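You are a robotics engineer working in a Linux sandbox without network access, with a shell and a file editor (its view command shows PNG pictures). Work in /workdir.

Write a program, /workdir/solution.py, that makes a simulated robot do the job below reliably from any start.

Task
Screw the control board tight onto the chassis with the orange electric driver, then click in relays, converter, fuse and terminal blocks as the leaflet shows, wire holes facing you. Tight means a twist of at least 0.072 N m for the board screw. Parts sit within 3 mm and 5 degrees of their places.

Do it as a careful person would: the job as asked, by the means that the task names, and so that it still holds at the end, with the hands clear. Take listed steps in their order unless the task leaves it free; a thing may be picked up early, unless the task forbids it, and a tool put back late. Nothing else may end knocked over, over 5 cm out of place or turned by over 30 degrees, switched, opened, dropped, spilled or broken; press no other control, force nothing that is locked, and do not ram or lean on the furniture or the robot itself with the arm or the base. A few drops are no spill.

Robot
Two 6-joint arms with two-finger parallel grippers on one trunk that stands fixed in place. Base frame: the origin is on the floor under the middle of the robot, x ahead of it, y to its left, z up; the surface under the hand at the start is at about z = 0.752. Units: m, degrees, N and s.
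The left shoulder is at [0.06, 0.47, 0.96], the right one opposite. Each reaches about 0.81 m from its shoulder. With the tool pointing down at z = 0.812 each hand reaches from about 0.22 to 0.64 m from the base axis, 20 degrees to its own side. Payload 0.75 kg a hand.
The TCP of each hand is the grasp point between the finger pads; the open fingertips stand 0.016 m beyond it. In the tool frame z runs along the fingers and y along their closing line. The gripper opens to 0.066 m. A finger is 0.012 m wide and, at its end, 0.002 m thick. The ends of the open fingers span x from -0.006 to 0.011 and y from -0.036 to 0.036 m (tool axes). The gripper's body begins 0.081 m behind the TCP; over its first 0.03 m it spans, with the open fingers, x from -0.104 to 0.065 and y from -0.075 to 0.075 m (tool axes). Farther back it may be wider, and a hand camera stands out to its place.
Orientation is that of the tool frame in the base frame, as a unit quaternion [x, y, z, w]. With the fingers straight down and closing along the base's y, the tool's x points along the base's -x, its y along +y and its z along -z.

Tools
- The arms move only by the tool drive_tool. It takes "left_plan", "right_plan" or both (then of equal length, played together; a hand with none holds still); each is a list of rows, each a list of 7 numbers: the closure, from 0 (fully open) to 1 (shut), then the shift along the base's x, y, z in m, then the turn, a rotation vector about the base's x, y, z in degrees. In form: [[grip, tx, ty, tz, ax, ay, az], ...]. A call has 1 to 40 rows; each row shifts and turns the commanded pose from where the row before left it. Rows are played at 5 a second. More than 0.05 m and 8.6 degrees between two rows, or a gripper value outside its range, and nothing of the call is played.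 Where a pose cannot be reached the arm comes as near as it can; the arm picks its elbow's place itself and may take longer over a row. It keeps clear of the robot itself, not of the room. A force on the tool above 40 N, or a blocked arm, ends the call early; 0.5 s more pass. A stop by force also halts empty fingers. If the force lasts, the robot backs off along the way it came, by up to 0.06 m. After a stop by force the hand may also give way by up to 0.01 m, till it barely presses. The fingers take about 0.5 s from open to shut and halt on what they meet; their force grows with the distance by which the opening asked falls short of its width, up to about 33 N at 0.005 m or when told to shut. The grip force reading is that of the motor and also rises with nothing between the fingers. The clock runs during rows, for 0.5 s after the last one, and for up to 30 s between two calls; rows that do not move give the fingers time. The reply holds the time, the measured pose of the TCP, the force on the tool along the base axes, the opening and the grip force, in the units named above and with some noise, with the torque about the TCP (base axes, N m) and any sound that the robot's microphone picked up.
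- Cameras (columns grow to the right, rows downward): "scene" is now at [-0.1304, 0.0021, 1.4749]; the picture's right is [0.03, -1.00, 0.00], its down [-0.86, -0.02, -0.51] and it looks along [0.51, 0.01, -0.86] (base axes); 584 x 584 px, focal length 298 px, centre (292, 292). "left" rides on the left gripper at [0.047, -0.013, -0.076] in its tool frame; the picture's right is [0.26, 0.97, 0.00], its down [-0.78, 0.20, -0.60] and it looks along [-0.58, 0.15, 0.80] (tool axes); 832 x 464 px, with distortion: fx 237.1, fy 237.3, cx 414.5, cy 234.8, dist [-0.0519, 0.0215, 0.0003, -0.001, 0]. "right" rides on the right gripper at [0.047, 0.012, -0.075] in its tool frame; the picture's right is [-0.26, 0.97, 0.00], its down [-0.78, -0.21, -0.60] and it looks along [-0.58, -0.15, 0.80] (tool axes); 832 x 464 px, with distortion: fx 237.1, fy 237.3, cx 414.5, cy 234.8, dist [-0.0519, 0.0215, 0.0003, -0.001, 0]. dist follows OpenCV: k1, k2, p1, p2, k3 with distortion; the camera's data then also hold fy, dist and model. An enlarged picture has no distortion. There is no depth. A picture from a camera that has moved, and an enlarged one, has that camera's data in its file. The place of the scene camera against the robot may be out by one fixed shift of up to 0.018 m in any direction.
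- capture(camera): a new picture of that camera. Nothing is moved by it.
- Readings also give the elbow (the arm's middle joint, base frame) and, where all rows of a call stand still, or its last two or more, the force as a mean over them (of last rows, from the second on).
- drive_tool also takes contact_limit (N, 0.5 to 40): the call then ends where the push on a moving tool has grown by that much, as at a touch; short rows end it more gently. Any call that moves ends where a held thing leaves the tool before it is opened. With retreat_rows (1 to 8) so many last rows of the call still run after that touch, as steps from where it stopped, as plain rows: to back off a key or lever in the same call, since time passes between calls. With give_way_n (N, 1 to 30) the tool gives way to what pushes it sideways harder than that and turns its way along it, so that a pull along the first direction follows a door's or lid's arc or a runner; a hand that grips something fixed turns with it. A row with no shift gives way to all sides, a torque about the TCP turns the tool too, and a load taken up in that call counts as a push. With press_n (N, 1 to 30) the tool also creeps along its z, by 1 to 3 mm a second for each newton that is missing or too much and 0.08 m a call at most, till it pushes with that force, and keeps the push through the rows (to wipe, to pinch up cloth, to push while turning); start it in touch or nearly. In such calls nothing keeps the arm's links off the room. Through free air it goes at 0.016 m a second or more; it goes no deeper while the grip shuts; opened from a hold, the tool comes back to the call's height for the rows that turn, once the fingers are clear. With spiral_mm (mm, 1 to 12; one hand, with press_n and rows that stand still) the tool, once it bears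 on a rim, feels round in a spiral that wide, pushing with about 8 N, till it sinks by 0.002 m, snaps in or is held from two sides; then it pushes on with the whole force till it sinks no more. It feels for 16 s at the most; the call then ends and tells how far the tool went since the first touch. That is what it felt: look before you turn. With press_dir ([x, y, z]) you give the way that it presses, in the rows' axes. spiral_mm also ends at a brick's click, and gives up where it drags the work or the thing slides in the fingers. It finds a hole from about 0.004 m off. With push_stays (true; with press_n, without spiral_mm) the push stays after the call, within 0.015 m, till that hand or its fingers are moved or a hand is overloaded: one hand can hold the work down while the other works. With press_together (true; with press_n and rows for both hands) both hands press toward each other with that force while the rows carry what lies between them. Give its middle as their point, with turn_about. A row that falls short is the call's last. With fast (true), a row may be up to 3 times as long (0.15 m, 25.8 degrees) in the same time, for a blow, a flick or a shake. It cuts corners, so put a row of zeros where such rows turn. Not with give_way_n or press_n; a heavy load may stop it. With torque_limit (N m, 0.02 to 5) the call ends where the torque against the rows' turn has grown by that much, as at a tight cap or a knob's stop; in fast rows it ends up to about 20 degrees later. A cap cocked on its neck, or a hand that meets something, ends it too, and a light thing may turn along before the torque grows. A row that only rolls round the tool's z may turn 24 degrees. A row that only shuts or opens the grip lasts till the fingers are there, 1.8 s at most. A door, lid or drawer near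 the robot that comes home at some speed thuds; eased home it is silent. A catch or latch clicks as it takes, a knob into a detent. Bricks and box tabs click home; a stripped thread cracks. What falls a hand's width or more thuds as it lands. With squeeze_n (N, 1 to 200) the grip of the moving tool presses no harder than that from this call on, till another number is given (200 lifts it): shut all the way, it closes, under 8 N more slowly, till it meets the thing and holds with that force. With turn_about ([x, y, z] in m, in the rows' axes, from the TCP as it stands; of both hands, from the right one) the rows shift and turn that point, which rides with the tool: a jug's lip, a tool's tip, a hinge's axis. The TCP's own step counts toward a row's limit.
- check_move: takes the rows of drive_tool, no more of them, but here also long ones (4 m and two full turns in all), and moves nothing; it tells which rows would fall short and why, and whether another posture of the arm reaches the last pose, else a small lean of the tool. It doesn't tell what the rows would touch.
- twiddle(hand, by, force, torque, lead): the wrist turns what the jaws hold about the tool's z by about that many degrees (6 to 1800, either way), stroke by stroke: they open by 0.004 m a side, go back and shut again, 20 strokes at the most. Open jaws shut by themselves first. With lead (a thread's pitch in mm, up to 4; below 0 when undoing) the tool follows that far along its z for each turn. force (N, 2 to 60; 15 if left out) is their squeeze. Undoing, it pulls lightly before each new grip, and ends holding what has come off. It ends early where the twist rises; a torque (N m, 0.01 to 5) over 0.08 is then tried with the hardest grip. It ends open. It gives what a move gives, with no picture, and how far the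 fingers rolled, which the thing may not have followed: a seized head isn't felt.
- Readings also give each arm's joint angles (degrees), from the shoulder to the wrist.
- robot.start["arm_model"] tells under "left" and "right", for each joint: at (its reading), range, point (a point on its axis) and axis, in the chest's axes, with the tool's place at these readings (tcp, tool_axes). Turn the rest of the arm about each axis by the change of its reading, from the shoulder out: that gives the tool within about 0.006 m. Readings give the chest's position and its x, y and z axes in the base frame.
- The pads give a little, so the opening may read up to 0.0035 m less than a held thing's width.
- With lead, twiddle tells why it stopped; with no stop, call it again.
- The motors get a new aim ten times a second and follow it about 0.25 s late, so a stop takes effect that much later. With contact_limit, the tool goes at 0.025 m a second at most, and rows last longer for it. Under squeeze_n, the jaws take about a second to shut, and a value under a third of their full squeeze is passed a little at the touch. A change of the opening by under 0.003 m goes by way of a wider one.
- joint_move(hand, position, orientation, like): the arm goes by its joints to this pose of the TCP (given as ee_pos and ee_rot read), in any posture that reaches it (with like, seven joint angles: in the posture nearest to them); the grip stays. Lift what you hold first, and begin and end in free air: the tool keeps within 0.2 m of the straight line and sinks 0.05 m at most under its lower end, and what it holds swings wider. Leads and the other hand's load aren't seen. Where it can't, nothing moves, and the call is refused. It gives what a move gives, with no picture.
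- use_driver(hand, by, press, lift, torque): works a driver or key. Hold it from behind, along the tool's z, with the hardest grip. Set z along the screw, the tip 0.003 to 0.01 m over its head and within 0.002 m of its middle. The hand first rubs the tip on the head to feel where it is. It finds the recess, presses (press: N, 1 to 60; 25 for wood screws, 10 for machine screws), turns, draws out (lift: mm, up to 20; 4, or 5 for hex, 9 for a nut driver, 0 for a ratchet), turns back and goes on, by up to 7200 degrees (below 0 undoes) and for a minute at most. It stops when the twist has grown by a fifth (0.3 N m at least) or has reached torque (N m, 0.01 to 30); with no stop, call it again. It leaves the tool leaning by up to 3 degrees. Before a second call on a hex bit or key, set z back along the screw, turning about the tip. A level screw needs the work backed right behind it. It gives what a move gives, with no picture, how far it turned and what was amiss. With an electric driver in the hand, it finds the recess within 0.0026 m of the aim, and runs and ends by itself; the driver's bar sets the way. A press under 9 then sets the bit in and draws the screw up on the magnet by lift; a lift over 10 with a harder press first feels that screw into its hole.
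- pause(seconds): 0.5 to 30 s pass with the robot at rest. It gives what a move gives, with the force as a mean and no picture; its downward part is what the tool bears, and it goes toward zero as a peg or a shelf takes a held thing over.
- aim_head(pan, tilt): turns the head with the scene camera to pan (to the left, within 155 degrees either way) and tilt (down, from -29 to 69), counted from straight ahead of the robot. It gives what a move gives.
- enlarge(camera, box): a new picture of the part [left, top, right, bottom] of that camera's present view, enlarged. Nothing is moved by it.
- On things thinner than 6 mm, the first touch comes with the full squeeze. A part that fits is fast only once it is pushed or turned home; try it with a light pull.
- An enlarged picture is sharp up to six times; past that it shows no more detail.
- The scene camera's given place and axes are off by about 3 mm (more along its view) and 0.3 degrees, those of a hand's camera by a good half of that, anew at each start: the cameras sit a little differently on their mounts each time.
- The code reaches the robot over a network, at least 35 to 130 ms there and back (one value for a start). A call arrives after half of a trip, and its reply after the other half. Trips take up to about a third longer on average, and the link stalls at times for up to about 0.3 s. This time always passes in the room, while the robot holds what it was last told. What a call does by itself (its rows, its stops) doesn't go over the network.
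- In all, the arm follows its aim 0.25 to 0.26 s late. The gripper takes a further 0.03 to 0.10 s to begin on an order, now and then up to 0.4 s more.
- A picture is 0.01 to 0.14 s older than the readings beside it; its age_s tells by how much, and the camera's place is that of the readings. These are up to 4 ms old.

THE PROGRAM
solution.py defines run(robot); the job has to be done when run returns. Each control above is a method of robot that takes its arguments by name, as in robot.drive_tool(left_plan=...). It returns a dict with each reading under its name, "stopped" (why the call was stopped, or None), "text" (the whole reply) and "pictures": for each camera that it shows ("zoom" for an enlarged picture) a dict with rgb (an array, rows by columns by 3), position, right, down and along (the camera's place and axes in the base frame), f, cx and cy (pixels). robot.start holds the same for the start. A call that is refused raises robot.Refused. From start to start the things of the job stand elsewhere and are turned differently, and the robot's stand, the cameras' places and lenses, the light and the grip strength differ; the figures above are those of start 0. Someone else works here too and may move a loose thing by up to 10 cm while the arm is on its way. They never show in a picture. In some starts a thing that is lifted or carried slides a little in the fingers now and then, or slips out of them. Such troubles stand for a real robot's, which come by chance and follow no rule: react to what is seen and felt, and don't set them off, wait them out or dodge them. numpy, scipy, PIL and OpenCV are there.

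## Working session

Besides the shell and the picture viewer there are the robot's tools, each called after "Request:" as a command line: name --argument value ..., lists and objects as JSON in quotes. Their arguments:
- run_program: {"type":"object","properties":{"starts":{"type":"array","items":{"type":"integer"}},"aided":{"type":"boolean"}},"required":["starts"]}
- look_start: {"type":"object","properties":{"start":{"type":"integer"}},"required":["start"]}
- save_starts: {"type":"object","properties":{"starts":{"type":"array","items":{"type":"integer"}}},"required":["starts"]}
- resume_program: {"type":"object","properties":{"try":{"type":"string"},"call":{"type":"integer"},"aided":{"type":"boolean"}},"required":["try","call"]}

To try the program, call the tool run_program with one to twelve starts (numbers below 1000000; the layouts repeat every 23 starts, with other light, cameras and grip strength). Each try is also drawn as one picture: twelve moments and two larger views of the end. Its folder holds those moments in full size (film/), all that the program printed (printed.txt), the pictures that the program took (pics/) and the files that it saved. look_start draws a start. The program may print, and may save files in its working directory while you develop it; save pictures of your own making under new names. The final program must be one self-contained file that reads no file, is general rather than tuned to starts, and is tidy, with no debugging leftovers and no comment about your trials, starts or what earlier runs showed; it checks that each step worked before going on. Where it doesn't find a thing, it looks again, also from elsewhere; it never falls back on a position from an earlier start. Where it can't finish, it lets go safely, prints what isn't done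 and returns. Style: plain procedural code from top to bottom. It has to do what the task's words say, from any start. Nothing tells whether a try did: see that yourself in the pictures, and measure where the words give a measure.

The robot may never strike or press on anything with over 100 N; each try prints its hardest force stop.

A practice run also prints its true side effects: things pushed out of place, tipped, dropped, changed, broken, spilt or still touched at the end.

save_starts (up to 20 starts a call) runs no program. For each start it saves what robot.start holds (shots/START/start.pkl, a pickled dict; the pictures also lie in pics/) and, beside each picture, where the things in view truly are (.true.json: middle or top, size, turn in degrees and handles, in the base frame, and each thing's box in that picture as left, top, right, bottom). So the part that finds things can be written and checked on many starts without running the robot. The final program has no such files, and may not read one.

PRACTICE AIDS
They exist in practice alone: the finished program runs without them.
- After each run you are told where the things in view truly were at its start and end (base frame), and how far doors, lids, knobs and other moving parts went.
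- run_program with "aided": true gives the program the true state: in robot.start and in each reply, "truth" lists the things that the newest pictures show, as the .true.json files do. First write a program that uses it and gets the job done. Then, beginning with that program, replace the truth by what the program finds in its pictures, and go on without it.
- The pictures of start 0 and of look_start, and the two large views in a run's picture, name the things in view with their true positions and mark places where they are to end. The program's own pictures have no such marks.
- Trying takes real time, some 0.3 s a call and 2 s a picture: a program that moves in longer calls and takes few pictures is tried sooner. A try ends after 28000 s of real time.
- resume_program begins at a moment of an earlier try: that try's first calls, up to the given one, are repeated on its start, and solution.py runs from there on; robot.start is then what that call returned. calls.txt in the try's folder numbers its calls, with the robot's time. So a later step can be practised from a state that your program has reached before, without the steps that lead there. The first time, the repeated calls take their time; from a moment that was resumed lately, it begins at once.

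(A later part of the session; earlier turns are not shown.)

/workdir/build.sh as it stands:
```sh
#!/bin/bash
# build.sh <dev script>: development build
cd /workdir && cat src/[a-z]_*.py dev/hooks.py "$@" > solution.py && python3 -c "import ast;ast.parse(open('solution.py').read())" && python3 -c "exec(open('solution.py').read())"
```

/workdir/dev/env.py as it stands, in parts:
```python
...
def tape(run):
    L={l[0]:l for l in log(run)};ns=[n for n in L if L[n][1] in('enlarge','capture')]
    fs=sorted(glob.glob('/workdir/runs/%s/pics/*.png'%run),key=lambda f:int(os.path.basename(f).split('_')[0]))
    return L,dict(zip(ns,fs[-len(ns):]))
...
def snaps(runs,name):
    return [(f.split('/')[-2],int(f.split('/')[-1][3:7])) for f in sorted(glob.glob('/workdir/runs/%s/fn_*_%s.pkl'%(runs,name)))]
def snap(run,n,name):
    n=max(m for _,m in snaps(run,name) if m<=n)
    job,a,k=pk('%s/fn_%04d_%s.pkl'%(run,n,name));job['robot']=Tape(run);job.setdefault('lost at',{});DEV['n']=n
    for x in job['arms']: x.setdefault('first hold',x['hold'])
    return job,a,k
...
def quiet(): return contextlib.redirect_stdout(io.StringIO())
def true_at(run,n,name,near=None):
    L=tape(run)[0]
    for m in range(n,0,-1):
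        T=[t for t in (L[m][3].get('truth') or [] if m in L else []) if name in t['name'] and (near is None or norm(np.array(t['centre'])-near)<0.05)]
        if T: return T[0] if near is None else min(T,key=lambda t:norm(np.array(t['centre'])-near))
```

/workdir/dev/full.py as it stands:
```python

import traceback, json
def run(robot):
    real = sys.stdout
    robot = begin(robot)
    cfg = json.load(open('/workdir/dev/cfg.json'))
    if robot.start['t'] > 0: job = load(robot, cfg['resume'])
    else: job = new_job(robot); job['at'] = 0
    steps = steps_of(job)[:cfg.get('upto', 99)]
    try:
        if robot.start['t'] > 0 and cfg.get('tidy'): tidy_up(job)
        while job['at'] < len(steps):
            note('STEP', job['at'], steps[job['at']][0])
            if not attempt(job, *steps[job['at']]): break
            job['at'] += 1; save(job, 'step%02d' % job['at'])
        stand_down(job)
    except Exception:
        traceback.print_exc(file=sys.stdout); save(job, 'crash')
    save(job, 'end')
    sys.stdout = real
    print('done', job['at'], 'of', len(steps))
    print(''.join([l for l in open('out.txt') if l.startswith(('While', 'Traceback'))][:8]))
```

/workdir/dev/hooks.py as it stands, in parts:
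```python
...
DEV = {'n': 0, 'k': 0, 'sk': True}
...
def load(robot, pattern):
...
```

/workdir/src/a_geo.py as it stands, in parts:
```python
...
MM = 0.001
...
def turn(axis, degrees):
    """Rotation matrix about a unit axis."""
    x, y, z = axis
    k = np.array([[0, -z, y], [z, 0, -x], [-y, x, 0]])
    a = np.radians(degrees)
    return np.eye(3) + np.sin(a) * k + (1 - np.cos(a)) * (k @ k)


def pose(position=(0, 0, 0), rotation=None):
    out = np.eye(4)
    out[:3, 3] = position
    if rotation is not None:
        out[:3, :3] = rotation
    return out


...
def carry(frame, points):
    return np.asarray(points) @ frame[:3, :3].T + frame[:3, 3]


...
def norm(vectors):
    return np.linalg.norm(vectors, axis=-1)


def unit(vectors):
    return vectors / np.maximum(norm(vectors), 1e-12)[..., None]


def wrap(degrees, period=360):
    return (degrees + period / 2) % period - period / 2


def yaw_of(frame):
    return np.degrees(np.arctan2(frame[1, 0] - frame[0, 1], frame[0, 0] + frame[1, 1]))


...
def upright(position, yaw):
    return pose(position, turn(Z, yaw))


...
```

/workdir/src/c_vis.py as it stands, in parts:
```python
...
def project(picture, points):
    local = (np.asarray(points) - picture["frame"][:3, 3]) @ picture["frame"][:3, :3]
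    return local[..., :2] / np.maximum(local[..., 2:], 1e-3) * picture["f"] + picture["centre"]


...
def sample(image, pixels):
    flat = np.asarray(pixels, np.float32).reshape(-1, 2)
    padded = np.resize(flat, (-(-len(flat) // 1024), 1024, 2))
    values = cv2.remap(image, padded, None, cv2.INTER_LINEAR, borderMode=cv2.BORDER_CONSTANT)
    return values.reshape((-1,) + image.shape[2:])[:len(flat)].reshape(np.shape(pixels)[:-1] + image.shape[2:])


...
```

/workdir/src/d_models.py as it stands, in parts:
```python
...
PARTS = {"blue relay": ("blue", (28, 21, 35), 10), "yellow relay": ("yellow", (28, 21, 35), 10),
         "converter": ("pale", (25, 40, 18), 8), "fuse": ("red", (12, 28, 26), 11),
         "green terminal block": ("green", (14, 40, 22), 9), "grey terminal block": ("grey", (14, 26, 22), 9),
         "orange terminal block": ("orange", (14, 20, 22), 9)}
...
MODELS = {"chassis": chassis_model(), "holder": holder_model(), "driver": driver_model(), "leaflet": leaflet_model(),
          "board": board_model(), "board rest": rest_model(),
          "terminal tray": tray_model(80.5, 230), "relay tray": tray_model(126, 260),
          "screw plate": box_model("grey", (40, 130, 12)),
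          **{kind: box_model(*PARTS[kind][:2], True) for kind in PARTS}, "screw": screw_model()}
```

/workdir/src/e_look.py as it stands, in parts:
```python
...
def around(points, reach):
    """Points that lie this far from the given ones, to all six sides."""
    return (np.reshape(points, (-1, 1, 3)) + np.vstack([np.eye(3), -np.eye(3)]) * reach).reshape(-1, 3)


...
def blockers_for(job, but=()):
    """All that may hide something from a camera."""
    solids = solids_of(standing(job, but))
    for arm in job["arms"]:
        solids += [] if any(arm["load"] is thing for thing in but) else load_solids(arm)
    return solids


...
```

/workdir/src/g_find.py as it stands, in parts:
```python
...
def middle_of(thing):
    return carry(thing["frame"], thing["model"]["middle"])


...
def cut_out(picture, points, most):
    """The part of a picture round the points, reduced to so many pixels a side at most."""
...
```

```bash
cd /workdir && cat src/h_plan.py
```

```text
# ------------------------------------------------------------------ choosing grips

PAD = mm(3.4, 0, 11)        # where the pads bear on a thing, in the tool frame
OUT_OF_REACH = 100.0


def grip_frame(point, spin, pitch):
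    return pose(point, turn(Z, spin) @ turn(Y, 180 - pitch)) @ pose(-PAD)


def lowest_point(model, frame):
    return min(corners(box)[:, 2].min() for box in placed(model["solids"], frame))


def from_above(hand):
    """Whether the fingers point down well enough, and close about level."""
    return hand[2, 2] < -0.48 and abs(hand[2, 1]) < 0.2


def ground_under(job, thing):
    """The height of what a thing lies on."""
    point = middle_of(thing)
    return max([MAT] + [centre[2, 3] + half[2] for centre, half in solids_of(standing(job, [thing]))
                        if centre[2, 3] + half[2] < point[2] + 3 * MM
                        and np.all(np.abs(carry(inverse(centre), point))[:2] < half[:2])])


def grips_for(kind, frame, ground=MAT):
    """The ways to hold a thing that lies at frame: the tool frame in the thing's frame, and the width held."""
    spins, pitches = range(0, 360, 90), np.arange(-180, 180, 7.5)
    if kind == "driver":
        grips = [(grip_frame(mm(0, 0, height), spin, pitch), 0.042)
                 for height in (135, 165, 195) for spin in spins for pitch in (45, 55, 65, 75, 85, 95)]
        return [grip for grip in grips if lean_of(frame) < 20 or from_above(frame @ grip[0])]
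    if kind == "board":
        point, widths, pitches = mm(-2, 0, 19), (34.4, 27), np.arange(-57, 58, 3)
    elif kind == "screw":
        point, widths, spins = mm(0, 0, 17.3), (9, 9), range(0, 360, 30)
    else:
        _, size, socket = PARTS[kind]
        point, widths = mm(0, 0, min(max(socket + 9, size[2] - 12), size[2] - 3.5)), (size[1], size[0])
    tips, grips = finger_outline(0, [0]).reshape(-1, 3), []
    for spin in spins:
        for pitch in pitches:
            grip = grip_frame(point if abs(pitch) < 70 or kind == "screw" else MODELS[kind]["middle"], spin, pitch)
            if from_above(frame @ grip):
                rise = max(ground + 1.2 * MM - carry(frame @ grip, tips)[:, 2].min(), 0)
                grips.append((shifted(grip, frame[2, :3] * rise), widths[spin % 180 == 90] * MM))
    return grips


def skew_grips(thing):
    """Grips near the top of a small thing from any side, for one that is hard to reach: the fingers turn it as they
    close, or hold it askew."""
    frame, screw = thing["frame"], thing["kind"] == "screw"
    points = corners(solids_of([thing])[0])
    top = carry(frame, mm(0, 0, 20.6)) if screw else np.r_[points.mean(0)[:2], points[:, 2].max() - 4 * MM]
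    level = frame[:2, np.abs(frame[2, :3]).argmin()]
    grips = []
    for spin in np.arange(0, 360, 10) + np.degrees(np.arctan2(level[1], level[0])):
        width = 9 * MM if screw else np.ptp(points @ turn(Z, spin)[:, 1])
        grips += [(inverse(frame) @ grip_frame(top, spin, pitch), width) for pitch in (0, 15, *range(27, 61, 3))]
    return [] if screw and lean_of(frame) > 25 else grips


def skew_of(kind, grip):
    """By how many degrees a grip misses being square to a part's faces."""
    return np.degrees(np.arccos(min(np.abs(grip[:3, 1]).max(), 1))) if kind in PARTS else 0


def opening_for(width, wide=True):
    """How far the fingers open to take a thing of that width, or to leave it in a narrow place."""
    return min(width + (0.024 if width > 0.041 else 0.012 if wide else 0.005), 0.066)


def backed_off(kind, hand, share=1.0):
    """Where the hand waits before it grips, and after it has let go."""
    return shifted(hand, share * (-0.07 * hand[:3, 2] if kind == "driver" else 0.055 * unit(Z - hand[:3, 2])))


def strain(q):
    """How poorly an arm works in a posture: stretched out, folded up, the wrist straight or wound up."""
    beyond = np.maximum([(q[1] - 64) / 4, (60 - q[2]) / 22, (q[2] - 140) / 15, (30 - abs(q[4])) / 10], 0)
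    return beyond @ beyond + (q[3] / 110) ** 4 + (q[5] / 160) ** 4


def crowding(hand):
    """How much a hand at this frame crowds the robot's own body, which the arm won't do."""
    axis = hand[:3, 3] - np.outer(np.linspace(0, HAND, 9), hand[:3, 2])
    return max((0.06 - norm(np.maximum(axis[:, ::2] - [DECK_FRONT, DECK_TOP], 0)).min()) / 0.006, 0) ** 2


def room_for(job, thing, extra=()):
    """What effort() needs to know, and its memory."""
    return {"kind": thing["kind"], "obstacles": packed(solids_of(standing(job, [thing])) + list(extra)), "known": {}}


def effort(room, arm, hand, opening):
    """How hard it is for the arm to work with its hand at this frame."""
    key = arm["name"], opening, (hand.round(4) + 0.0).tobytes()
    if key not in room["known"]:
        room["known"][key] = OUT_OF_REACH
        postures = [joints_for(arm, hand, spare=1)]
        for frame in (backed_off(room["kind"], hand), shifted(hand, Z * (0.08 if room["kind"] == "driver" else 0.04))):
            postures.append(None if postures[-1] is None else joints_for(arm, frame, postures[0], 0.3))
        if postures[-1] is not None and np.ptp(postures, axis=0).max() < 50:
            shape = hand_shape(arm, opening)
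            free = min(clearance(arm, q, shape, room["obstacles"]) - spare for q, spare in zip(postures, mm(0, 6)))
            if free > 0.5 * MM:
                narrow = max(1.5 - free / (4 * MM), 0) ** 2 + crowding(hand)
                heavy = max(3 - strength_left(arm, postures[0], WEIGHTS.get(room["kind"], 0)) / 0.03, 0) ** 2
                farther = joints_for(arm, shifted(hand, 4 * MM * unit(hand[:3, 3] - arm["shoulder"])), postures[0], 1)
                room["known"][key] = strain(postures[0]) + narrow + heavy + 2 * (farther is None) + 1 + hand[2, 2]
    return room["known"][key]


def best_seat(room, arm, grip, width, seats):
    """The effort of the easiest of these frames for a thing held by this grip, and that frame."""
    efforts = [effort(room, arm, seat @ grip, opening_for(width, False)) for seat in seats]
    return min(efforts), seats[np.argmin(efforts)]


def ways_to_take(job, thing, extra=()):
    """Each arm and grip that can take the thing as it lies, the easiest first."""
    kind, frame, small, ways = thing["kind"], thing["frame"], thing["model"]["small"], []
    room = room_for(job, thing, [*extra, *([] if small else solids_of([thing]))])
    square, skew = grips_for(kind, frame, ground_under(job, thing)), skew_grips(thing) if small else []
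    for grips, wide, drawback in ((square, True, 0), (skew, True, 2), (square, False, 2), (skew, False, 3.5)):
        for grip, width in [] if any(way["cost"] < drawback + 1 for way in ways) else grips:
            for arm in job["arms"]:
                cost = effort(room, arm, frame @ grip, opening_for(width, wide))
                if cost < OUT_OF_REACH:
                    failures = sum(norm(twist_between(frame @ grip, tried)[3:]) < 0.45 for tried in thing["tried"])
                    ways.append({"cost": cost + drawback + skew_of(kind, grip) / 15 + failures, "thing": thing,
                                 "arm": arm, "grip": grip, "width": width, "wide": wide, "stop": None})
    return sorted(ways, key=lambda way: way["cost"])


def cheapest(ways, onward, limit=OUT_OF_REACH):
    """The way for which its own cost and onward(way) are least together, or None; ways are sorted by cost."""
    best = None
    for way in ways:
        if way["cost"] >= limit:
            break
        cost = way["cost"] + onward(way)
        if cost < limit:
            best, limit = dict(way, cost=cost), cost
    return best


def free_spots(job):
    """A few bare places on the mat that both hands reach as well as may be."""
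    grid = bench_grid(4 * MM, MAT)
    free = cv2.distanceTransform(job["bare"] * job["bench"], cv2.DIST_L2, 5) * 4 * MM
    for thing in standing(job):
        if thing["kind"] in HANDLED and thing["model"]["small"]:
            free = np.minimum(free, norm((grid - middle_of(thing))[..., :2]) - thing["model"]["radius"])
    far = np.max([norm((grid - arm["shoulder"])[..., :2]) for arm in job["arms"]], 0)
    far += 3 * np.maximum(DECK_FRONT + 0.14 - grid[..., 0], 0)
    drawback, spots = np.where(free > 0.03, far - 3 * np.minimum(free, 0.05), np.inf), []
    while len(spots) < 7 and drawback.min() < np.inf:
        spots.append(grid.reshape(-1, 3)[drawback.argmin()])
        drawback[norm(grid - spots[-1]) < 0.07] = np.inf
    return spots


def stops_for(job, thing):
    """Frames on the bare mat at which a small thing can be put down for a while: one list for each side that it can
    lie on, upright first."""
    if thing["kind"] == "screw":
        sides = [np.eye(3)] + [thing["frame"][:3, :3]] * int(lean_of(thing["frame"]) > 45)
    else:
        sides = [np.eye(3), *(turn(axis, 90) for axis in (X, -X, Y, -Y)), turn(X, 180)]
    stops, spots = [], free_spots(job)
    for side in sides:
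        lying = pose(rotation=side) @ pose(-thing["model"]["middle"])
        lying = shifted(lying, -Z * lowest_point(thing["model"], lying))
        stops.append([upright(spot, yaw) @ lying for spot in spots for yaw in range(0, 360, 30)])
    return stops


def plan_with_stop(job, room, ways, seats):
    """The best way to put a thing down so that a new grip, or the other hand, takes it nearer to its seat."""
    thing, best = ways[0]["thing"], None
    for stops in filter(None, stops_for(job, thing)):
        finishes = [{"cost": best_seat(room, arm, grip, width, seats)[0], "arm": arm, "grip": grip, "width": width}
                    for grip, width in grips_for(thing["kind"], stops[0]) for arm in job["arms"]]
        finishes.sort(key=lambda way: way["cost"])
        able = [way for way in ways if from_above(stops[0] @ way["grip"])]
        for stop in stops if able else ():
            def there(way):
                return effort(room, way["arm"], shifted(stop, Z * 0.003) @ way["grip"], opening_for(way["width"]))

            finish = cheapest(finishes, there, best["cost"] if best else 20)
            change = norm(twist_between(thing["frame"], stop))
            onward = finish["cost"] if finish else 26 + lean_of(stop) / 15 - 2 * change
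            way = cheapest(able, there, (best["cost"] if best else OUT_OF_REACH) - onward)
            best = dict(way, cost=way["cost"] + onward, stop=stop) if way else best
        if best and best["cost"] < 20:
            break
    return best


def plan_fetch(job, choices, seats):
    """The best of the ways, which come as one list for each thing, to get a thing to one of the seats; it may have
    to be put down on the way; None if there is none. A skew grip is planned no further than the taking."""
    plans, choices = [], sorted(filter(None, choices), key=lambda ways: ways[0]["cost"])
    for ways in choices:
        room = room_for(job, ways[0]["thing"])
        square = [way for way in ways if skew_of(room["kind"], way["grip"]) < 6]
        plans.append(cheapest(square, lambda way: best_seat(room, way["arm"], way["grip"], way["width"], seats)[0]))
        plans += [dict(way, cost=way["cost"] + 6) for way in ways[:1]
                  if skew_of(room["kind"], way["grip"]) >= 6 and not way["arm"]["load"]]
    if choices and not any(plan and plan["cost"] < 7 for plan in plans):
        ways = [way for way in choices[0] if skew_of(room["kind"], way["grip"]) < 6 or way["arm"]["load"]]
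        plans.append(plan_with_stop(job, room_for(job, choices[0][0]["thing"]), ways, seats) if ways else None)
    best = min(filter(None, plans), key=lambda plan: plan["cost"] + 3 * (plan["stop"] is not None), default=None)
    if best: note("plan", best["thing"]["kind"], middle_of(best["thing"]), best["arm"]["name"], "cost", best["cost"], "pitch", 180 - lean_of(best["thing"]["frame"] @ best["grip"]), "width", best["width"], "skew", skew_of(best["thing"]["kind"], best["grip"]), "stop", None if best["stop"] is None else (best["stop"][:3, 3], lean_of(best["stop"])))  # DEV
    return best
```

```bash
cd /workdir && cat > dev/rev.py <<'EOF'

_seats_at = seats_at
def seats_at(job, kind, place):
    return [s @ upright(0 * Z, 180) for s in _seats_at(job, kind, place)]
_steps_of = steps_of
def steps_of(job):
    s = _steps_of(job)
    return s[:3] + s[4:5] + s[-3:-1]
EOF
./build.sh dev/full.py dev/rev.py && cat dev/cfg.json
```

```text
{}
```

Request:
run_program --starts '[133]' --aided true

```text
start 133: the program ran to its end; ended at 199 s after 135 calls; force stops 0; side effects: none; picture: runs/035_start133/film.png
truly, at the start (base frame, m): control board middle [0.356, 0.31, 0.775], turned -78.0 degrees; board screw middle [0.539, -0.178, 0.75], turned 35.0 degrees; board screw middle [0.48, -0.265, 0.75], turned 180.0 degrees; board screw middle [0.299, -0.399, 0.75], turned -24.0 degrees; blue relay middle [0.273, 0.139, 0.757], turned 0.0 degrees; yellow relay middle [0.566, 0.247, 0.761], turned 24.0 degrees; yellow relay middle [0.594, 0.503, 0.757], turned 14.0 degrees; blue relay middle [0.707, 0.292, 0.757], turned -68.0 degrees; white converter middle [0.582, 0.093, 0.749], turned -163.0 degrees; red fuse carrier middle [0.609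, -0.008, 0.753], turned -74.0 degrees; grey terminal block middle [0.498, -0.33, 0.751], turned -60.0 degrees; green terminal block middle [0.573, -0.104, 0.751], turned 68.0 degrees; orange terminal block middle [0.503, -0.408, 0.751], turned 66.0 degrees; control chassis middle [0.43, 0.0, 0.765], turned -90.0 degrees; electric cross screwdriver middle [0.574, -0.287, 0.899], turned -90.0 degrees; way bar (green end pushed in: it drives in; red: o middle [0.569, -0.287, 0.848], slid to 0.005 (shut -0.005, open 0.005)
truly, at the end (base frame, m): control board middle [0.43, 0.0, 0.785], turned -90.0 degrees; board screw middle [0.455, -0.438, 0.75], turned -148.0 degrees; board screw middle [0.539, -0.178, 0.75], turned 35.0 degrees; board screw middle [0.48, -0.265, 0.75], turned 180.0 degrees; blue relay middle [0.273, 0.139, 0.757], turned 0.0 degrees; yellow relay middle [0.566, 0.247, 0.761], turned 24.0 degrees; yellow relay middle [0.594, 0.503, 0.757], turned 14.0 degrees; blue relay middle [0.707, 0.292, 0.757], turned -68.0 degrees; white converter middle [0.582, 0.093, 0.749], turned -163.0 degrees; red fuse carrier middle [0.609, -0.008, 0.753], turned -74.0 degrees; grey terminal block middle [0.373, -0.006, 0.786], turned 89.0 degrees; green terminal block middle [0.373, 0.048, 0.786], turned 90.0 degrees; orange terminal block middle [0.503, -0.408, 0.751], turned 66.0 degrees
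truly, parts that move: way bar (green end pushed in: it drives in; red: o slides from -5 (shut) to 5 (open) mm: 5 at the start, 5 to 5 on the way, 5 at the end; electric cross screwdriver shaft turns from 0 (shut) to 360 (open) degrees: -0 at the start, -0 to -0 on the way, -0 at the end
done 6 of 6
```

```bash
cd /workdir && cat dev/env.py dev/rel.py dev/chk.py; cat dev/mock.py | head -60; ls -d runs/0[23]*/out.txt | wc -l; nproc
```

```text
import glob,sys
sys.path.insert(0,'/workdir/dev')
for f in sorted(glob.glob('/workdir/src/[a-z]_*.py'))+['/workdir/dev/hooks.py']: exec(compile(open(f).read(),f,'exec'))
DEV['sk']=False
def bgr(p): return np.clip(p['rgb'][:,:,::-1],0,255).astype(np.uint8)
def show(name,ims,cols=1,sc=1):
    ims=[cv2.resize(i,None,fx=sc,fy=sc,interpolation=cv2.INTER_CUBIC if sc>1 else cv2.INTER_AREA) for i in ims]
    H=max(i.shape[0] for i in ims);W=max(i.shape[1] for i in ims)
    ims=[cv2.copyMakeBorder(i,0,H-i.shape[0],0,W-i.shape[1],0) for i in ims]
    while len(ims)%cols: ims.append(ims[0]*0)
    cv2.imwrite('/workdir/view/'+name+'.jpg',np.vstack([np.hstack(ims[i:i+cols]) for i in range(0,len(ims),cols)]),[cv2.IMWRITE_JPEG_QUALITY,88])
def pk(p): return Fat(open(sorted(glob.glob('/workdir/runs/'+p))[-1],'rb')).load()
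def log(run):
    f=open(sorted(glob.glob('/workdir/runs/'+run+'/log2.pkl'))[-1],'rb');L=[]
    while True:
        try: L.append(pickle.load(f))
        except EOFError: return L
def adjust(make,P,pics,frame,sig=spread(0.3,0.05),reaches=(10,8,6,5,4,3,3),free=None,prior=0.05,blockers=()):
    """fit the numbers P of a model make(**P); each picture may shift by sig"""
    ks=free or list(P);P=dict(P);F0=frame if isinstance(frame,list) else [frame]*len(pics);T=list(F0)
    for reach in reaches:
        M=make(**P);D=[]
        for k in ks:
            e=make(**dict(P,**{k:P[k]+1e-4}))['edges'];D.append((e[:,AT]-M['edges'][:,AT])/1e-4 if len(e)==len(M['edges']) else 0*M['edges'][:,AT])
        D=np.stack(D,-1);H=np.eye(len(ks))*prior;g=np.zeros(len(ks));sh=[]
        for i,pic in enumerate(pics):
            r=fit([pic],M,T[i],sig,(reach,),blockers,prior=F0[i]);T[i]=F=r['frame'];sh.append(r['share'])
            keep,found,n,w=match_edges(pic,M,F,reach,blockers)
            if not len(keep): continue
            pts=carry(F,M['edges'][keep,AT]);loc=carry(inverse(pic['frame']),pts)
            pull=(np.c_[n,-(n*loc[:,:2]).sum(1)/loc[:,2]]*pic['f']/loc[:,2:])@pic['frame'][:3,:3].T
            A=np.c_[pull,np.cross(pts-F0[i][:3,3],pull)];B=np.einsum('ni,nik->nk',pull@F[:3,:3],D[keep]);m=((found-project(pic,pts))*n).sum(1)
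            w=w/(1+(m/(reach/2.5))**2)**2
            U=np.linalg.inv(A.T@(A*w[:,None])+np.diag(sig**-2.));W=B.T@(A*w[:,None])
            H+=B.T@(B*w[:,None])-W@U@W.T;g+=B.T@(w*m)-W@U@(A.T@(w*m)-twist_between(F0[i],F)/sig**2)
        for k,d in zip(ks,np.linalg.solve(H,g)): P[k]+=d
    print({k:round(float(P[k]),2) for k in ks},np.array(sh))
    return P,T
def cast(pic,uv,point,normal):
    e=pic['frame'][:3,3];w=rays(pic,uv);return e+w*(((point-e)@normal)/(w@normal))[...,None]
import json
def fromfile(f,frame,g):
    p=json.load(open(f[:-4]+'.json'));p['rgb']=cv2.imread(f)[:,:,::-1];return as_picture(p,given_frame(p) if frame is None else frame,g)
def rectify(p,F,z,xr,yr,s=8):
    xs=np.arange(xr[1],xr[0],-1/s);ys=np.arange(yr[1],yr[0],-1/s);A,B=np.meshgrid(xs,ys,indexing='ij')
    im=np.clip(255*(np.clip(sample(p['rgb'],project(p,carry(F,np.stack([A,B,A*0+z],-1)*MM))),0,255)/255)**.6,0,255).astype(np.uint8)[:,:,::-1].copy()
    for x in range(int(np.ceil(xr[0]/10))*10,xr[1],10): v=int((xr[1]-x)*s);im[v:v+1,::5]=(255,0,255);cv2.putText(im,str(x),(0,v),0,.4,(0,255,255))
    for y in range(int(np.ceil(yr[0]/10))*10,yr[1],10): u=int((yr[1]-y)*s);im[::5,u:u+1]=(255,0,255);cv2.putText(im,str(y),(u,10),0,.4,(0,255,255))
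    return im

import functools,io,contextlib
@functools.lru_cache(None)
def tape(run):
    L={l[0]:l for l in log(run)};ns=[n for n in L if L[n][1] in('enlarge','capture')]
    fs=sorted(glob.glob('/workdir/runs/%s/pics/*.png'%run),key=lambda f:int(os.path.basename(f).split('_')[0]))
    return L,dict(zip(ns,fs[-len(ns):]))
class Tape:
    Refused=KeyError
    def __init__(s,run): s.L,s.P=tape(run)
    def __getattr__(s,name):
        def call(**k):
            DEV['n']+=1;n=DEV['n'];assert s.L[n][1]==name,(n,name,s.L[n][1]);r=dict(s.L[n][3])
            if n in s.P:
                assert k['camera']==s.L[n][2]['camera']
                p=json.load(open(s.P[n][:-4]+'.json'));p['rgb']=cv2.imread(s.P[n])[:,:,::-1];r['pictures']={'zoom':p,k['camera']:p}
            return r
        return call
def snaps(runs,name):
    return [(f.split('/')[-2],int(f.split('/')[-1][3:7])) for f in sorted(glob.glob('/workdir/runs/%s/fn_*_%s.pkl'%(runs,name)))]
def snap(run,n,name):
    n=max(m for _,m in snaps(run,name) if m<=n)
    job,a,k=pk('%s/fn_%04d_%s.pkl'%(run,n,name));job['robot']=Tape(run);job.setdefault('lost at',{});DEV['n']=n
    for x in job['arms']: x.setdefault('first hold',x['hold'])
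    return job,a,k
def replay(run,n,name):
    job,a,k=snap(run,n,name)
    try: r=globals()[name](job,*a,**k)
    except Trouble as e: r=e;print('Trouble',e)
    return job,a,r
def quiet(): return contextlib.redirect_stdout(io.StringIO())
def true_at(run,n,name,near=None):
    L=tape(run)[0]
    for m in range(n,0,-1):
        T=[t for t in (L[m][3].get('truth') or [] if m in L else []) if name in t['name'] and (near is None or norm(np.array(t['centre'])-near)<0.05)]
        if T: return T[0] if near is None else min(T,key=lambda t:norm(np.array(t['centre'])-near))
"""driver truth around its release"""
exec(open('/workdir/dev/env.py').read())
for pat in sys.argv[1:]:
  for run in sorted(os.path.basename(r) for r in glob.glob('/workdir/runs/'+pat)):
    try: b=int(glob.glob('/workdir/runs/%s/job_*step14.pkl'%run)[0].split('job_')[1][:4])
    except IndexError: continue
    L={l[0]:l for l in log(run)}
    def tr(rng):
        for m in rng:
            for t in (L[m][3].get('truth') or []) if m in L else []:
                if t['name']=='electric cross screwdriver': return m,t
    job=pk('%s/job_*step14.pkl'%run)
    out=[]
    for m in range(b-6,b+1):
        x=tr([m]); 
        if x: out.append('%d:%s/%s'%(m,x[1]['yaw'],x[1]['centre'][2]))
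    first=tr(range(1,b)); last=tr(range(max(L),1,-1))
    hand=[k for k in L[b-3][2] if 'plan' in k] or [k for k in L[b-4][2] if 'plan' in k]
    h=hand[0][:-5]
    print(run,h,first[1]['yaw'],out,last[1]['yaw'],last[1].get('tilt'),[ (L[m][3].get(h+'_contact_force',[0]*3)[2],L[m][3].get(h+'_ft_torque',[0]*3)[2],L[m][3].get('heard')) for m in range(b-6,b) if L[m][1]=='drive_tool'][-4:])
print(last)
"""per run: last truth of screws, drive twists, troubles"""
exec(open('/workdir/dev/env.py').read())
for pat in sys.argv[1:]:
  for run in sorted(os.path.basename(r) for r in glob.glob('/workdir/runs/'+pat)):
    L=log(run);S={};T=open('/workdir/runs/%s/out.txt'%run).read().split('\n');d=None
    for l in L:
        for t in l[3].get('truth') or []:
            if t['name']=='board screw' and .76<t['centre'][2]<.775: S[tuple(np.round(np.array(t['centre'][:2])/.05+.05))]=t['centre'][2]
            if t['name']=='electric cross screwdriver': d=t
    H=[l[3]['heard'] for l in L if l[3].get('heard')]
    print(run,'t',[l[3]['t'] for l in L if 't' in l[3]][-1],list(S.values()),[l.split()[-3] for l in T if 'is tight' in l],'drives',sum(l.split()[1:2]==['tip'] for l in T),'dabs',sum('] dab' in l for l in T),'stirs',sum('] stir' in l for l in T),d and (d['yaw'],d['centre'][2]),{h:H.count(h) for h in H},flush=True)
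"""whole job on a kinematic stand-in, vision stubbed: checks reach, routes and plans"""
exec(open('/workdir/dev/env.py').read())
import io,contextlib,traceback
NAMES={'white converter':'converter','red fuse carrier':'fuse','board screw':'screw','control board':'board','control chassis':'chassis','electric cross screwdriver':'driver'}
class Mock:
    class Refused(Exception): pass
    def __init__(s,start): s.start=start;s.r={'t':0};s.rows=0;s.calls=0
def truth_of(s):
    T={}
    for c in ['scene','left','right']:
        for t in json.load(open(f'/workdir/shots/{s}/pics/000_{c}.true.json'))['things']:
            if 'centre' in t: T[t['name'],tuple(t['centre'])]=t
    return list(T.values())
def make(s):
    robot=Mock(pickle.load(open(f'/workdir/shots/{s}/start.pkl','rb')));job=new_job(robot);rng=np.random.default_rng(s+int(os.environ.get('SEED',0))*100)
    job['things'][0]['model']={'solids':[solid(0*Z,(3,3,MAT)),solid(0 * Z, (2 * DECK_FRONT, 1.3, DECK_TOP))]}
    for t in truth_of(s):
        k=NAMES.get(t['name'],t['name'])
        L=[x for x in things_of(job,k) if x['frame'] is None]
        if not L: continue
        z={'board':.7616,'chassis':.752,'driver':.746}.get(k,t['foot_top_z'][0])
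        f=upright([*t['centre'][:2],z],t['yaw']+90)
        if k=='screw' and t['tilt']>45: f=upright([*t['centre'][:2],z+.004],rng.uniform(0,360))@pose(rotation=turn(Y,82))@pose(-Z*.012)
        L[0]['frame']=f;L[0]['marks']=np.ones(2)
    c,d=things_of(job,'chassis')[0],things_of(job,'driver')[0]
    if c['frame'] is None: c['frame']=pose(d['frame'][:3,3]+mm(-141,288,6))
    d['frame']=pose(c['frame'][:3,3]+mm(145.5,-288,-6))
    things_of(job,'holder')[0]['frame']=pose(d['frame'][:3,3]+mm(0,-43,-6))
    things_of(job,'leaflet')[0]['frame']=pose(c['frame'][:3,3]+mm(255,40,-12))
    things_of(job,'board rest')[0]['frame']=shifted(things_of(job,'board')[0]['frame'],-Z*.0216)
    for i,x in enumerate(things_of(job,'screw')):
        if x['frame'] is None: x['frame']=upright(c['frame'][:3,3]+mm(-150+20*i,-230-75*i,-8),rng.uniform(0,360))@pose(rotation=turn(Y,82))@pose(-Z*.012)
    for x in job['things']:
        if x['frame'] is None and x['kind'] in PARTS: x['frame']=upright(c['frame'][:3,3]+mm(-50,-500,-12),20);x['marks']=np.ones(2)
    g=bench_grid(.004,MAT+.003);job['bench']=np.uint8((g[...,0]>c['frame'][0,3]-.2)&(np.abs(g[...,1]-c['frame'][1,3])<.65))
    job['bare']=np.uint8(np.min([distances(g.reshape(-1,3),packed([b]))[0] for b in solids_of(standing(job)[1:])],0).reshape(g.shape[:2])>.004)
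    for a in job['arms']:
        a['error']=rng.normal(size=len(ERROR_SIGMA))*ERROR_SIGMA*.6;a['q']=a['park'].copy();a['aim']=a['q'].copy();a['in step']=True
    return job
WORST=[]
def play(job,arm,aims,grips=None,**o):
    r=job['robot'];r.rows+=len(aims);r.calls+=1
    for a in aims:
        st=twist_between(chain(arm,arm['aim'])[0],chain(arm,a)[0]);assert norm(st[:3])<.05 and np.degrees(norm(st[3:]))<8.6,st
        arm['aim']=np.array(a)
    if grips is not None: arm['grip']=grips[-1]
    arm['q']=arm['aim'].copy();arm['opening']=arm['width'] if arm['grip']==1 else (1-arm['grip'])*.066
    job['heard']='snap'
    return {'stopped':None}
def lag(a,q,w): return np.zeros(6)
def push(job,arm,goal,force,rest=1,stir=0):
    q=joints_for(arm,goal,arm['q'])
    if q is None: raise Trouble('push reach')
    return play(job,arm,paced(arm,[arm['aim'],q],.02)+[q]*2)
def drive(job,arm,seat): push(job,arm,hand_for(arm,seat),3);note('drive q',arm['name'],arm['q']);return .4
def sight(job,arm): return True
def survey(job):
    for a in job['arms']: park(job,a)
def look_closely(job,arm,thing): return None
def hand_picture(*a,**k): return None
58
2
```

```bash
cd /workdir && sed -n 1,110p src/c_vis.py; grep -n "def scene_picture" -A45 src/e_look.py
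```

```text
# ------------------------------------------------------------------ fitting edge models to pictures
# An edge model is an array with one row for each sample point on an edge of a thing.

AT, ALONG, INWARD, FACE_A, FACE_B, TONE = (slice(i, i + 3) for i in range(0, 18, 3))
LIGHT, CREASE, SPAN = 18, 19, 20
POLISHED, THREADED = 0, -1      # in the column LIGHT, for bare metal


def tone(rgb):
    """Brightness and two opponent colours, on a logarithmic scale."""
    mix = np.array([[1 / 3, 1 / 3, 1 / 3], [0.707, -0.707, 0], [0.408, 0.408, -0.816]], np.float32)
    return np.log(np.asarray(rgb, np.float32) + 14) @ mix.T


def edge_rows(points, along, inward, face_a, face_b, colour, length, crease=0):
    rows = np.zeros((len(points), 21))
    rows[:, AT], rows[:, ALONG], rows[:, INWARD] = points, along, inward
    rows[:, FACE_A], rows[:, FACE_B] = face_a, face_b
    rows[:, TONE], rows[:, LIGHT] = tone(COLOURS[colour][0]), COLOURS[colour][1]
    rows[:, CREASE], rows[:, SPAN] = crease, length / max(len(points), 1)
    return rows


def line_edge(start, end, inward, face_a, face_b, colour, count, crease=0):
    start, end = np.asarray(start, float), np.asarray(end, float)
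    points = start + np.outer((np.arange(count) + 0.75) / (count + 0.5), end - start)
    return edge_rows(points, unit(end - start), inward, face_a, face_b, colour, norm(end - start), crease)


def rectangle_edges(centre, size, colour, count, inside=1, axes=(X, Y, Z)):
    """A flat rectangle of that colour; with inside -1, a window in that colour."""
    rows = []
    for i in (0, 1):
        for side in (-1, 1):
            middle, half = centre + side * axes[i] * size[i] / 2, axes[1 - i] * size[1 - i] / 2
            rows.append(line_edge(middle - half, middle + half, -side * inside * axes[i],
                                  axes[2], axes[2], colour, count))
    return np.vstack(rows)


def circle_edges(centre, radius, colour, count, inside=1):
    angles = np.arange(count) * 2 * np.pi / count
    outward = np.c_[np.cos(angles), np.sin(angles), np.zeros(count)]
    return edge_rows(centre + radius * outward, np.cross(Z, outward), -inside * outward, Z, Z, colour,
                     2 * np.pi * radius)


def box_edges(foot, size, colour, count, crease=0):
    """The twelve edges of a box that stands with the middle of its bottom at foot."""
    axes, rows = np.eye(3), []
    for i, j, k in ((0, 1, 2), (1, 2, 0), (2, 0, 1)):
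        for a in (-1, 1):
            for b in (-1, 1):
                middle = foot + (Z * size[2] + a * axes[i] * size[i] + b * axes[j] * size[j]) / 2
                half = axes[k] * size[k] / 2
                rows.append(line_edge(middle - half, middle + half, -a * axes[i] - b * axes[j], a * axes[i],
                                      b * axes[j], colour, np.resize(count, 3)[k], crease))
    return np.vstack(rows)


def turned_edges(profile, colour, count, flat=0.0, sides=24):
    """The outline of a body turned from (radius, height) pairs; flat draws it out to a rounded square."""
    angles = (np.arange(2 * sides) + 1) * np.pi / sides
    around = np.c_[np.cos(angles), np.sin(angles), 0 * angles]
    outward, before, after = around[::2], np.roll(around[1::2], 1, 0), around[1::2]
    profile = np.asarray(profile) * MM
    slopes = unit(np.diff(profile, axis=0))
    rings = [np.sign(outward) * flat + outward * r + Z * z for r, z in profile]
    rows = []
    for i, (dr, dz) in enumerate(slopes):
        normal = outward * dz - Z * dr
        length = norm(profile[i + 1] - profile[i])
        steps = round(count * length / np.ptp(profile[:, 1])) if abs(dz) > 0.1 else 0
        for share in (np.arange(steps) + 0.5) / max(steps, 1):
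            rows.append(edge_rows(rings[i] * (1 - share) + rings[i + 1] * share, outward * dr + Z * dz, -normal,
                                  before * dz - Z * dr, after * dz - Z * dr, colour, sides * length / steps))
        if i:
            below = outward * slopes[i - 1, 1] - Z * slopes[i - 1, 0]
            rows.append(edge_rows(rings[i], np.cross(Z, outward), -normal - below, normal, below, colour,
                                  2 * np.pi * profile[i, 0]))
            for way in (X, Y, -X, -Y) if flat else ():
                a, b = way * dz - Z * dr, way * slopes[i - 1, 1] - Z * slopes[i - 1, 0]
                middle, half = way * (flat + profile[i, 0]) + Z * profile[i, 1], np.cross(Z, way) * flat
                rows.append(line_edge(middle - half, middle + half, -a - b, a, b, colour, count // 3))
    return np.vstack(rows)


def moved_edges(edges, frame):
    edges = edges.copy()
    edges[:, AT] = carry(frame, edges[:, AT])
    for columns in (ALONG, INWARD, FACE_A, FACE_B):
        edges[:, columns] = edges[:, columns] @ frame[:3, :3].T
    return edges


def solid(foot, size, frame=None):
    """A box as its centre frame and half sizes; foot is the middle of its bottom."""
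    centre = pose(np.asarray(foot, float) + Z * size[2] / 2)
    return (centre if frame is None else frame @ centre), np.asarray(size, float) / 2


def placed(solids, frame):
    return [(frame @ centre, half) for centre, half in solids]


def project(picture, points):
    local = (np.asarray(points) - picture["frame"][:3, 3]) @ picture["frame"][:3, :3]
    return local[..., :2] / np.maximum(local[..., 2:], 1e-3) * picture["f"] + picture["centre"]

67:def scene_picture(job, points):
68-    view = job["scene"]
69-    shot = job["robot"].enlarge(camera="scene", box=zoom_box(view, points, 1800))["pictures"]["zoom"]
70-    picture = as_picture(shot, view["frame"], job["gains"])
71-    for arm in job["arms"]:
72-        mask_arm(picture, arm)
73-    return picture
74-
75-
76-def hand_picture(job, arm, points=None, focal=700):
77-    """A picture from a hand's camera, the whole view or the part round the points, with the fingers masked."""
78-    view = dict(arm["view"], frame=hand_frame(arm) @ arm["mount"])
79-    box = [0, 0, *view["free"].shape[::-1]] if points is None else zoom_box(view, points, focal)
80-    shot = job["robot"].enlarge(camera=arm["name"], box=box)["pictures"]["zoom"]
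81-    arm["q"] = sharpen_joints(arm, arm["q"], given_frame(shot) @ inverse(arm["given mount"]))
82-    if arm["gains"] is None:
83-        arm["gains"] = mat_gains(shot["rgb"])
84-    picture = as_picture(shot, hand_frame(arm) @ arm["mount"], 1.0 if arm["gains"] is None else arm["gains"])
85-    picture["whole"] = picture["free"].copy()
86-    for finger in finger_outline(arm["opening"], mm(0, 75)):
87-        paint(picture["free"], picture, carry(hand_frame(arm), around(finger, 1.2 * MM)), 0)
88-    mask_arm(picture, other_arm(job, arm))
89-    return picture
90-
91-
92-def standing(job, but=()):
93-    """The things whose places are known and that no hand holds."""
94-    out = [*but, *(arm["load"] for arm in job["arms"])]
95-    return [thing for thing in job["things"] if thing["frame"] is not None and not any(thing is o for o in out)]
96-
97-
98-def solids_of(things):
99-    return [box for thing in things for box in placed(thing["model"]["solids"], thing["frame"])]
100-
101-
102-def load_solids(arm, q=None):
103-    return placed(arm["load"]["model"]["solids"], hand_frame(arm, q) @ arm["hold"]) if arm["load"] else []
104-
105-
106-def gripper_solids(arm):
107-    """Camera, rail, bracket and motor in the tool frame."""
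108-    return [solid(mm(52, -12.5 * arm["side"], -98), mm(28, 30, 33)), solid(mm(2, 0, -125), mm(64, 150, 44)),
109-            solid(mm(-66, 0, -135), mm(76, 50, 52)), solid(mm(0, 0, -215), mm(80, 80, 90))]
110-
111-
112-def finger_solids(opening):
```

```bash
cd /workdir && cat > dev/labset.py <<'EOF'
exec(open('/workdir/dev/env.py').read())
NAME={'blue relay':'blue relay','yellow relay':'yellow relay','converter':'converter','fuse':'fuse'}
D=[];CUR=[None]
_rm=read_marks
def read_marks(job,picture,thing):
    k=thing['kind']
    if k in NAME:
        t=true_at(CUR[0],DEV['n'],NAME[k],middle_of(thing))
        p=cut_out(picture,around(middle_of(thing),0.03),2000)
        D.append(dict(run=CUR[0],n=DEV['n'],src=CUR[1],kind=k,pic=p,frame=thing['frame'].copy(),blockers=blockers_for(job,[thing]),truth=t))
    _rm(job,picture,thing)
for pat in sys.argv[2:]:
    for name in ('look_closely','survey'):
        seen=set()
        for run,n in snaps(pat,name):
            if name=='survey' and run in seen: continue
            seen.add(run)
            try:
                job,a,k=snap(run,n,name)
                if name=='look_closely' and a[1]['kind'] not in NAME: continue
                for t in job['things']: t.setdefault('faint',False); t.setdefault('shaken',False)
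                CUR[:]=[run,name]
                with quiet(): globals()[name](job,*a,**k)
            except Exception as e: print(run,n,name,repr(e)[:80])
        tape.cache_clear()
pickle.dump(D,open(sys.argv[1],'wb'));print(len(D))
EOF
(timeout 560 python3 dev/labset.py /tmp/lab1.pkl '032_*' > /tmp/l1.txt 2>&1 &) ; timeout 560 python3 dev/labset.py /tmp/lab2.pkl '030_*' '031_*' 2>&1 | tail -20; sleep 5; tail -20 /tmp/l1.txt; ls -d runs/02[6-9]* runs/03[01]* | tr '\n' ' '
```

```text
030_start80 546 look_closely Trouble("the yellow relay isn't where it was seen")
030_start85 451 look_closely Trouble("the blue relay isn't where it was seen")
031_start91 446 look_closely Trouble("the yellow relay isn't where it was seen")
031_start99 536 look_closely Trouble("the converter isn't where it was seen")
408
032_start102 468 look_closely Trouble("the blue relay isn't where it was seen")
032_start121 440 look_closely Trouble("the yellow relay isn't where it was seen")
032_start123 375 look_closely Trouble("the yellow relay isn't where it was seen")
224
runs/026_start47 runs/026_start50 runs/026_start51 runs/026_start52 runs/026_start53 runs/026_start54 runs/026_start57 runs/026_start61 runs/027_start24 runs/027_start25 runs/027_start32 runs/027_start34 runs/028_start63 runs/028_start70 runs/028_start71 runs/028_start74 runs/029_start71 runs/030_start73 runs/030_start75 runs/030_start77 runs/030_start80 runs/030_start81 runs/030_start84 runs/030_start85 runs/030_start87 runs/031_start101 runs/031_start102 runs/031_start105 runs/031_start106 runs/031_start111 runs/031_start112 runs/031_start115 runs/031_start117 runs/031_start90 runs/031_start91 runs/031_start95 runs/031_start99 
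```

```bash
cd /workdir && cat > dev/lab.py <<'EOF'
exec(open('/workdir/dev/env.py').read())
D=[d for f in ('/tmp/lab1.pkl','/tmp/lab2.pkl') for d in pickle.load(open(f,'rb')) if d['truth'] and d['truth']['tilt']<10]
for d in D:
    f=d['frame'];m=MODELS[d['kind']]['middle']
    if f[2,2]<0: f=f@pose(m)@pose(rotation=turn(X,180))@pose(-m)
    e=wrap(yaw_of(f)-d['truth']['yaw']-90,360)
    if abs(e)>90: f=f@upright(0*Z,180)
    d['true']=f;d['err']=wrap(e,180);d['size']=np.array(PARTS[d['kind']][1])*MM
    top=carry(f,Z*d['size'][2]);eye=d['pic']['frame'][:3,3];d['facing']=unit(eye-top)[2];d['res']=d['pic']['f']/norm(eye-top)/1000
    d['cam']='hand' if eye[2]<1.3 else d['src']
D=[d for d in D if d['true'][2,2]>.9]
def top(d,s=4):
    sx,sy,sz=d['size'];A,B=np.meshgrid(np.linspace(sx/2,-sx/2,int(sx*1000*s)),np.linspace(sy/2,-sy/2,int(sy*1000*s)),indexing='ij')
    return sample(d['pic']['rgb'],project(d['pic'],carry(d['true'],np.stack([A,B,A*0+sz],-1))))
if __name__=='__main__' and len(sys.argv)>1:
    rows=[]
    for k in ('blue relay','yellow relay','converter','fuse'):
        for cam in ('hand','look_closely','survey'):
            L=[top(d) for d in D if d['kind']==k and d['cam']==cam]; print(k,cam,len(L))
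            L=[np.median(L,0)]+L[:20];r=np.hstack([np.pad(l,((2,2),(2,2),(0,0))) for l in L])[:,:1800];rows.append(np.pad(r,((0,0),(0,1800-r.shape[1]),(0,0))))
    cv2.imwrite('view/a.jpg',np.clip(np.vstack(rows),0,255).astype(np.uint8)[:,:,::-1])
EOF
python3 dev/lab.py 1
```

```text
blue relay hand 85
blue relay look_closely 85
blue relay survey 64
yellow relay hand 66
yellow relay look_closely 66
yellow relay survey 64
converter hand 31
converter look_closely 31
converter survey 32
fuse hand 38
fuse look_closely 38
fuse survey 32
```

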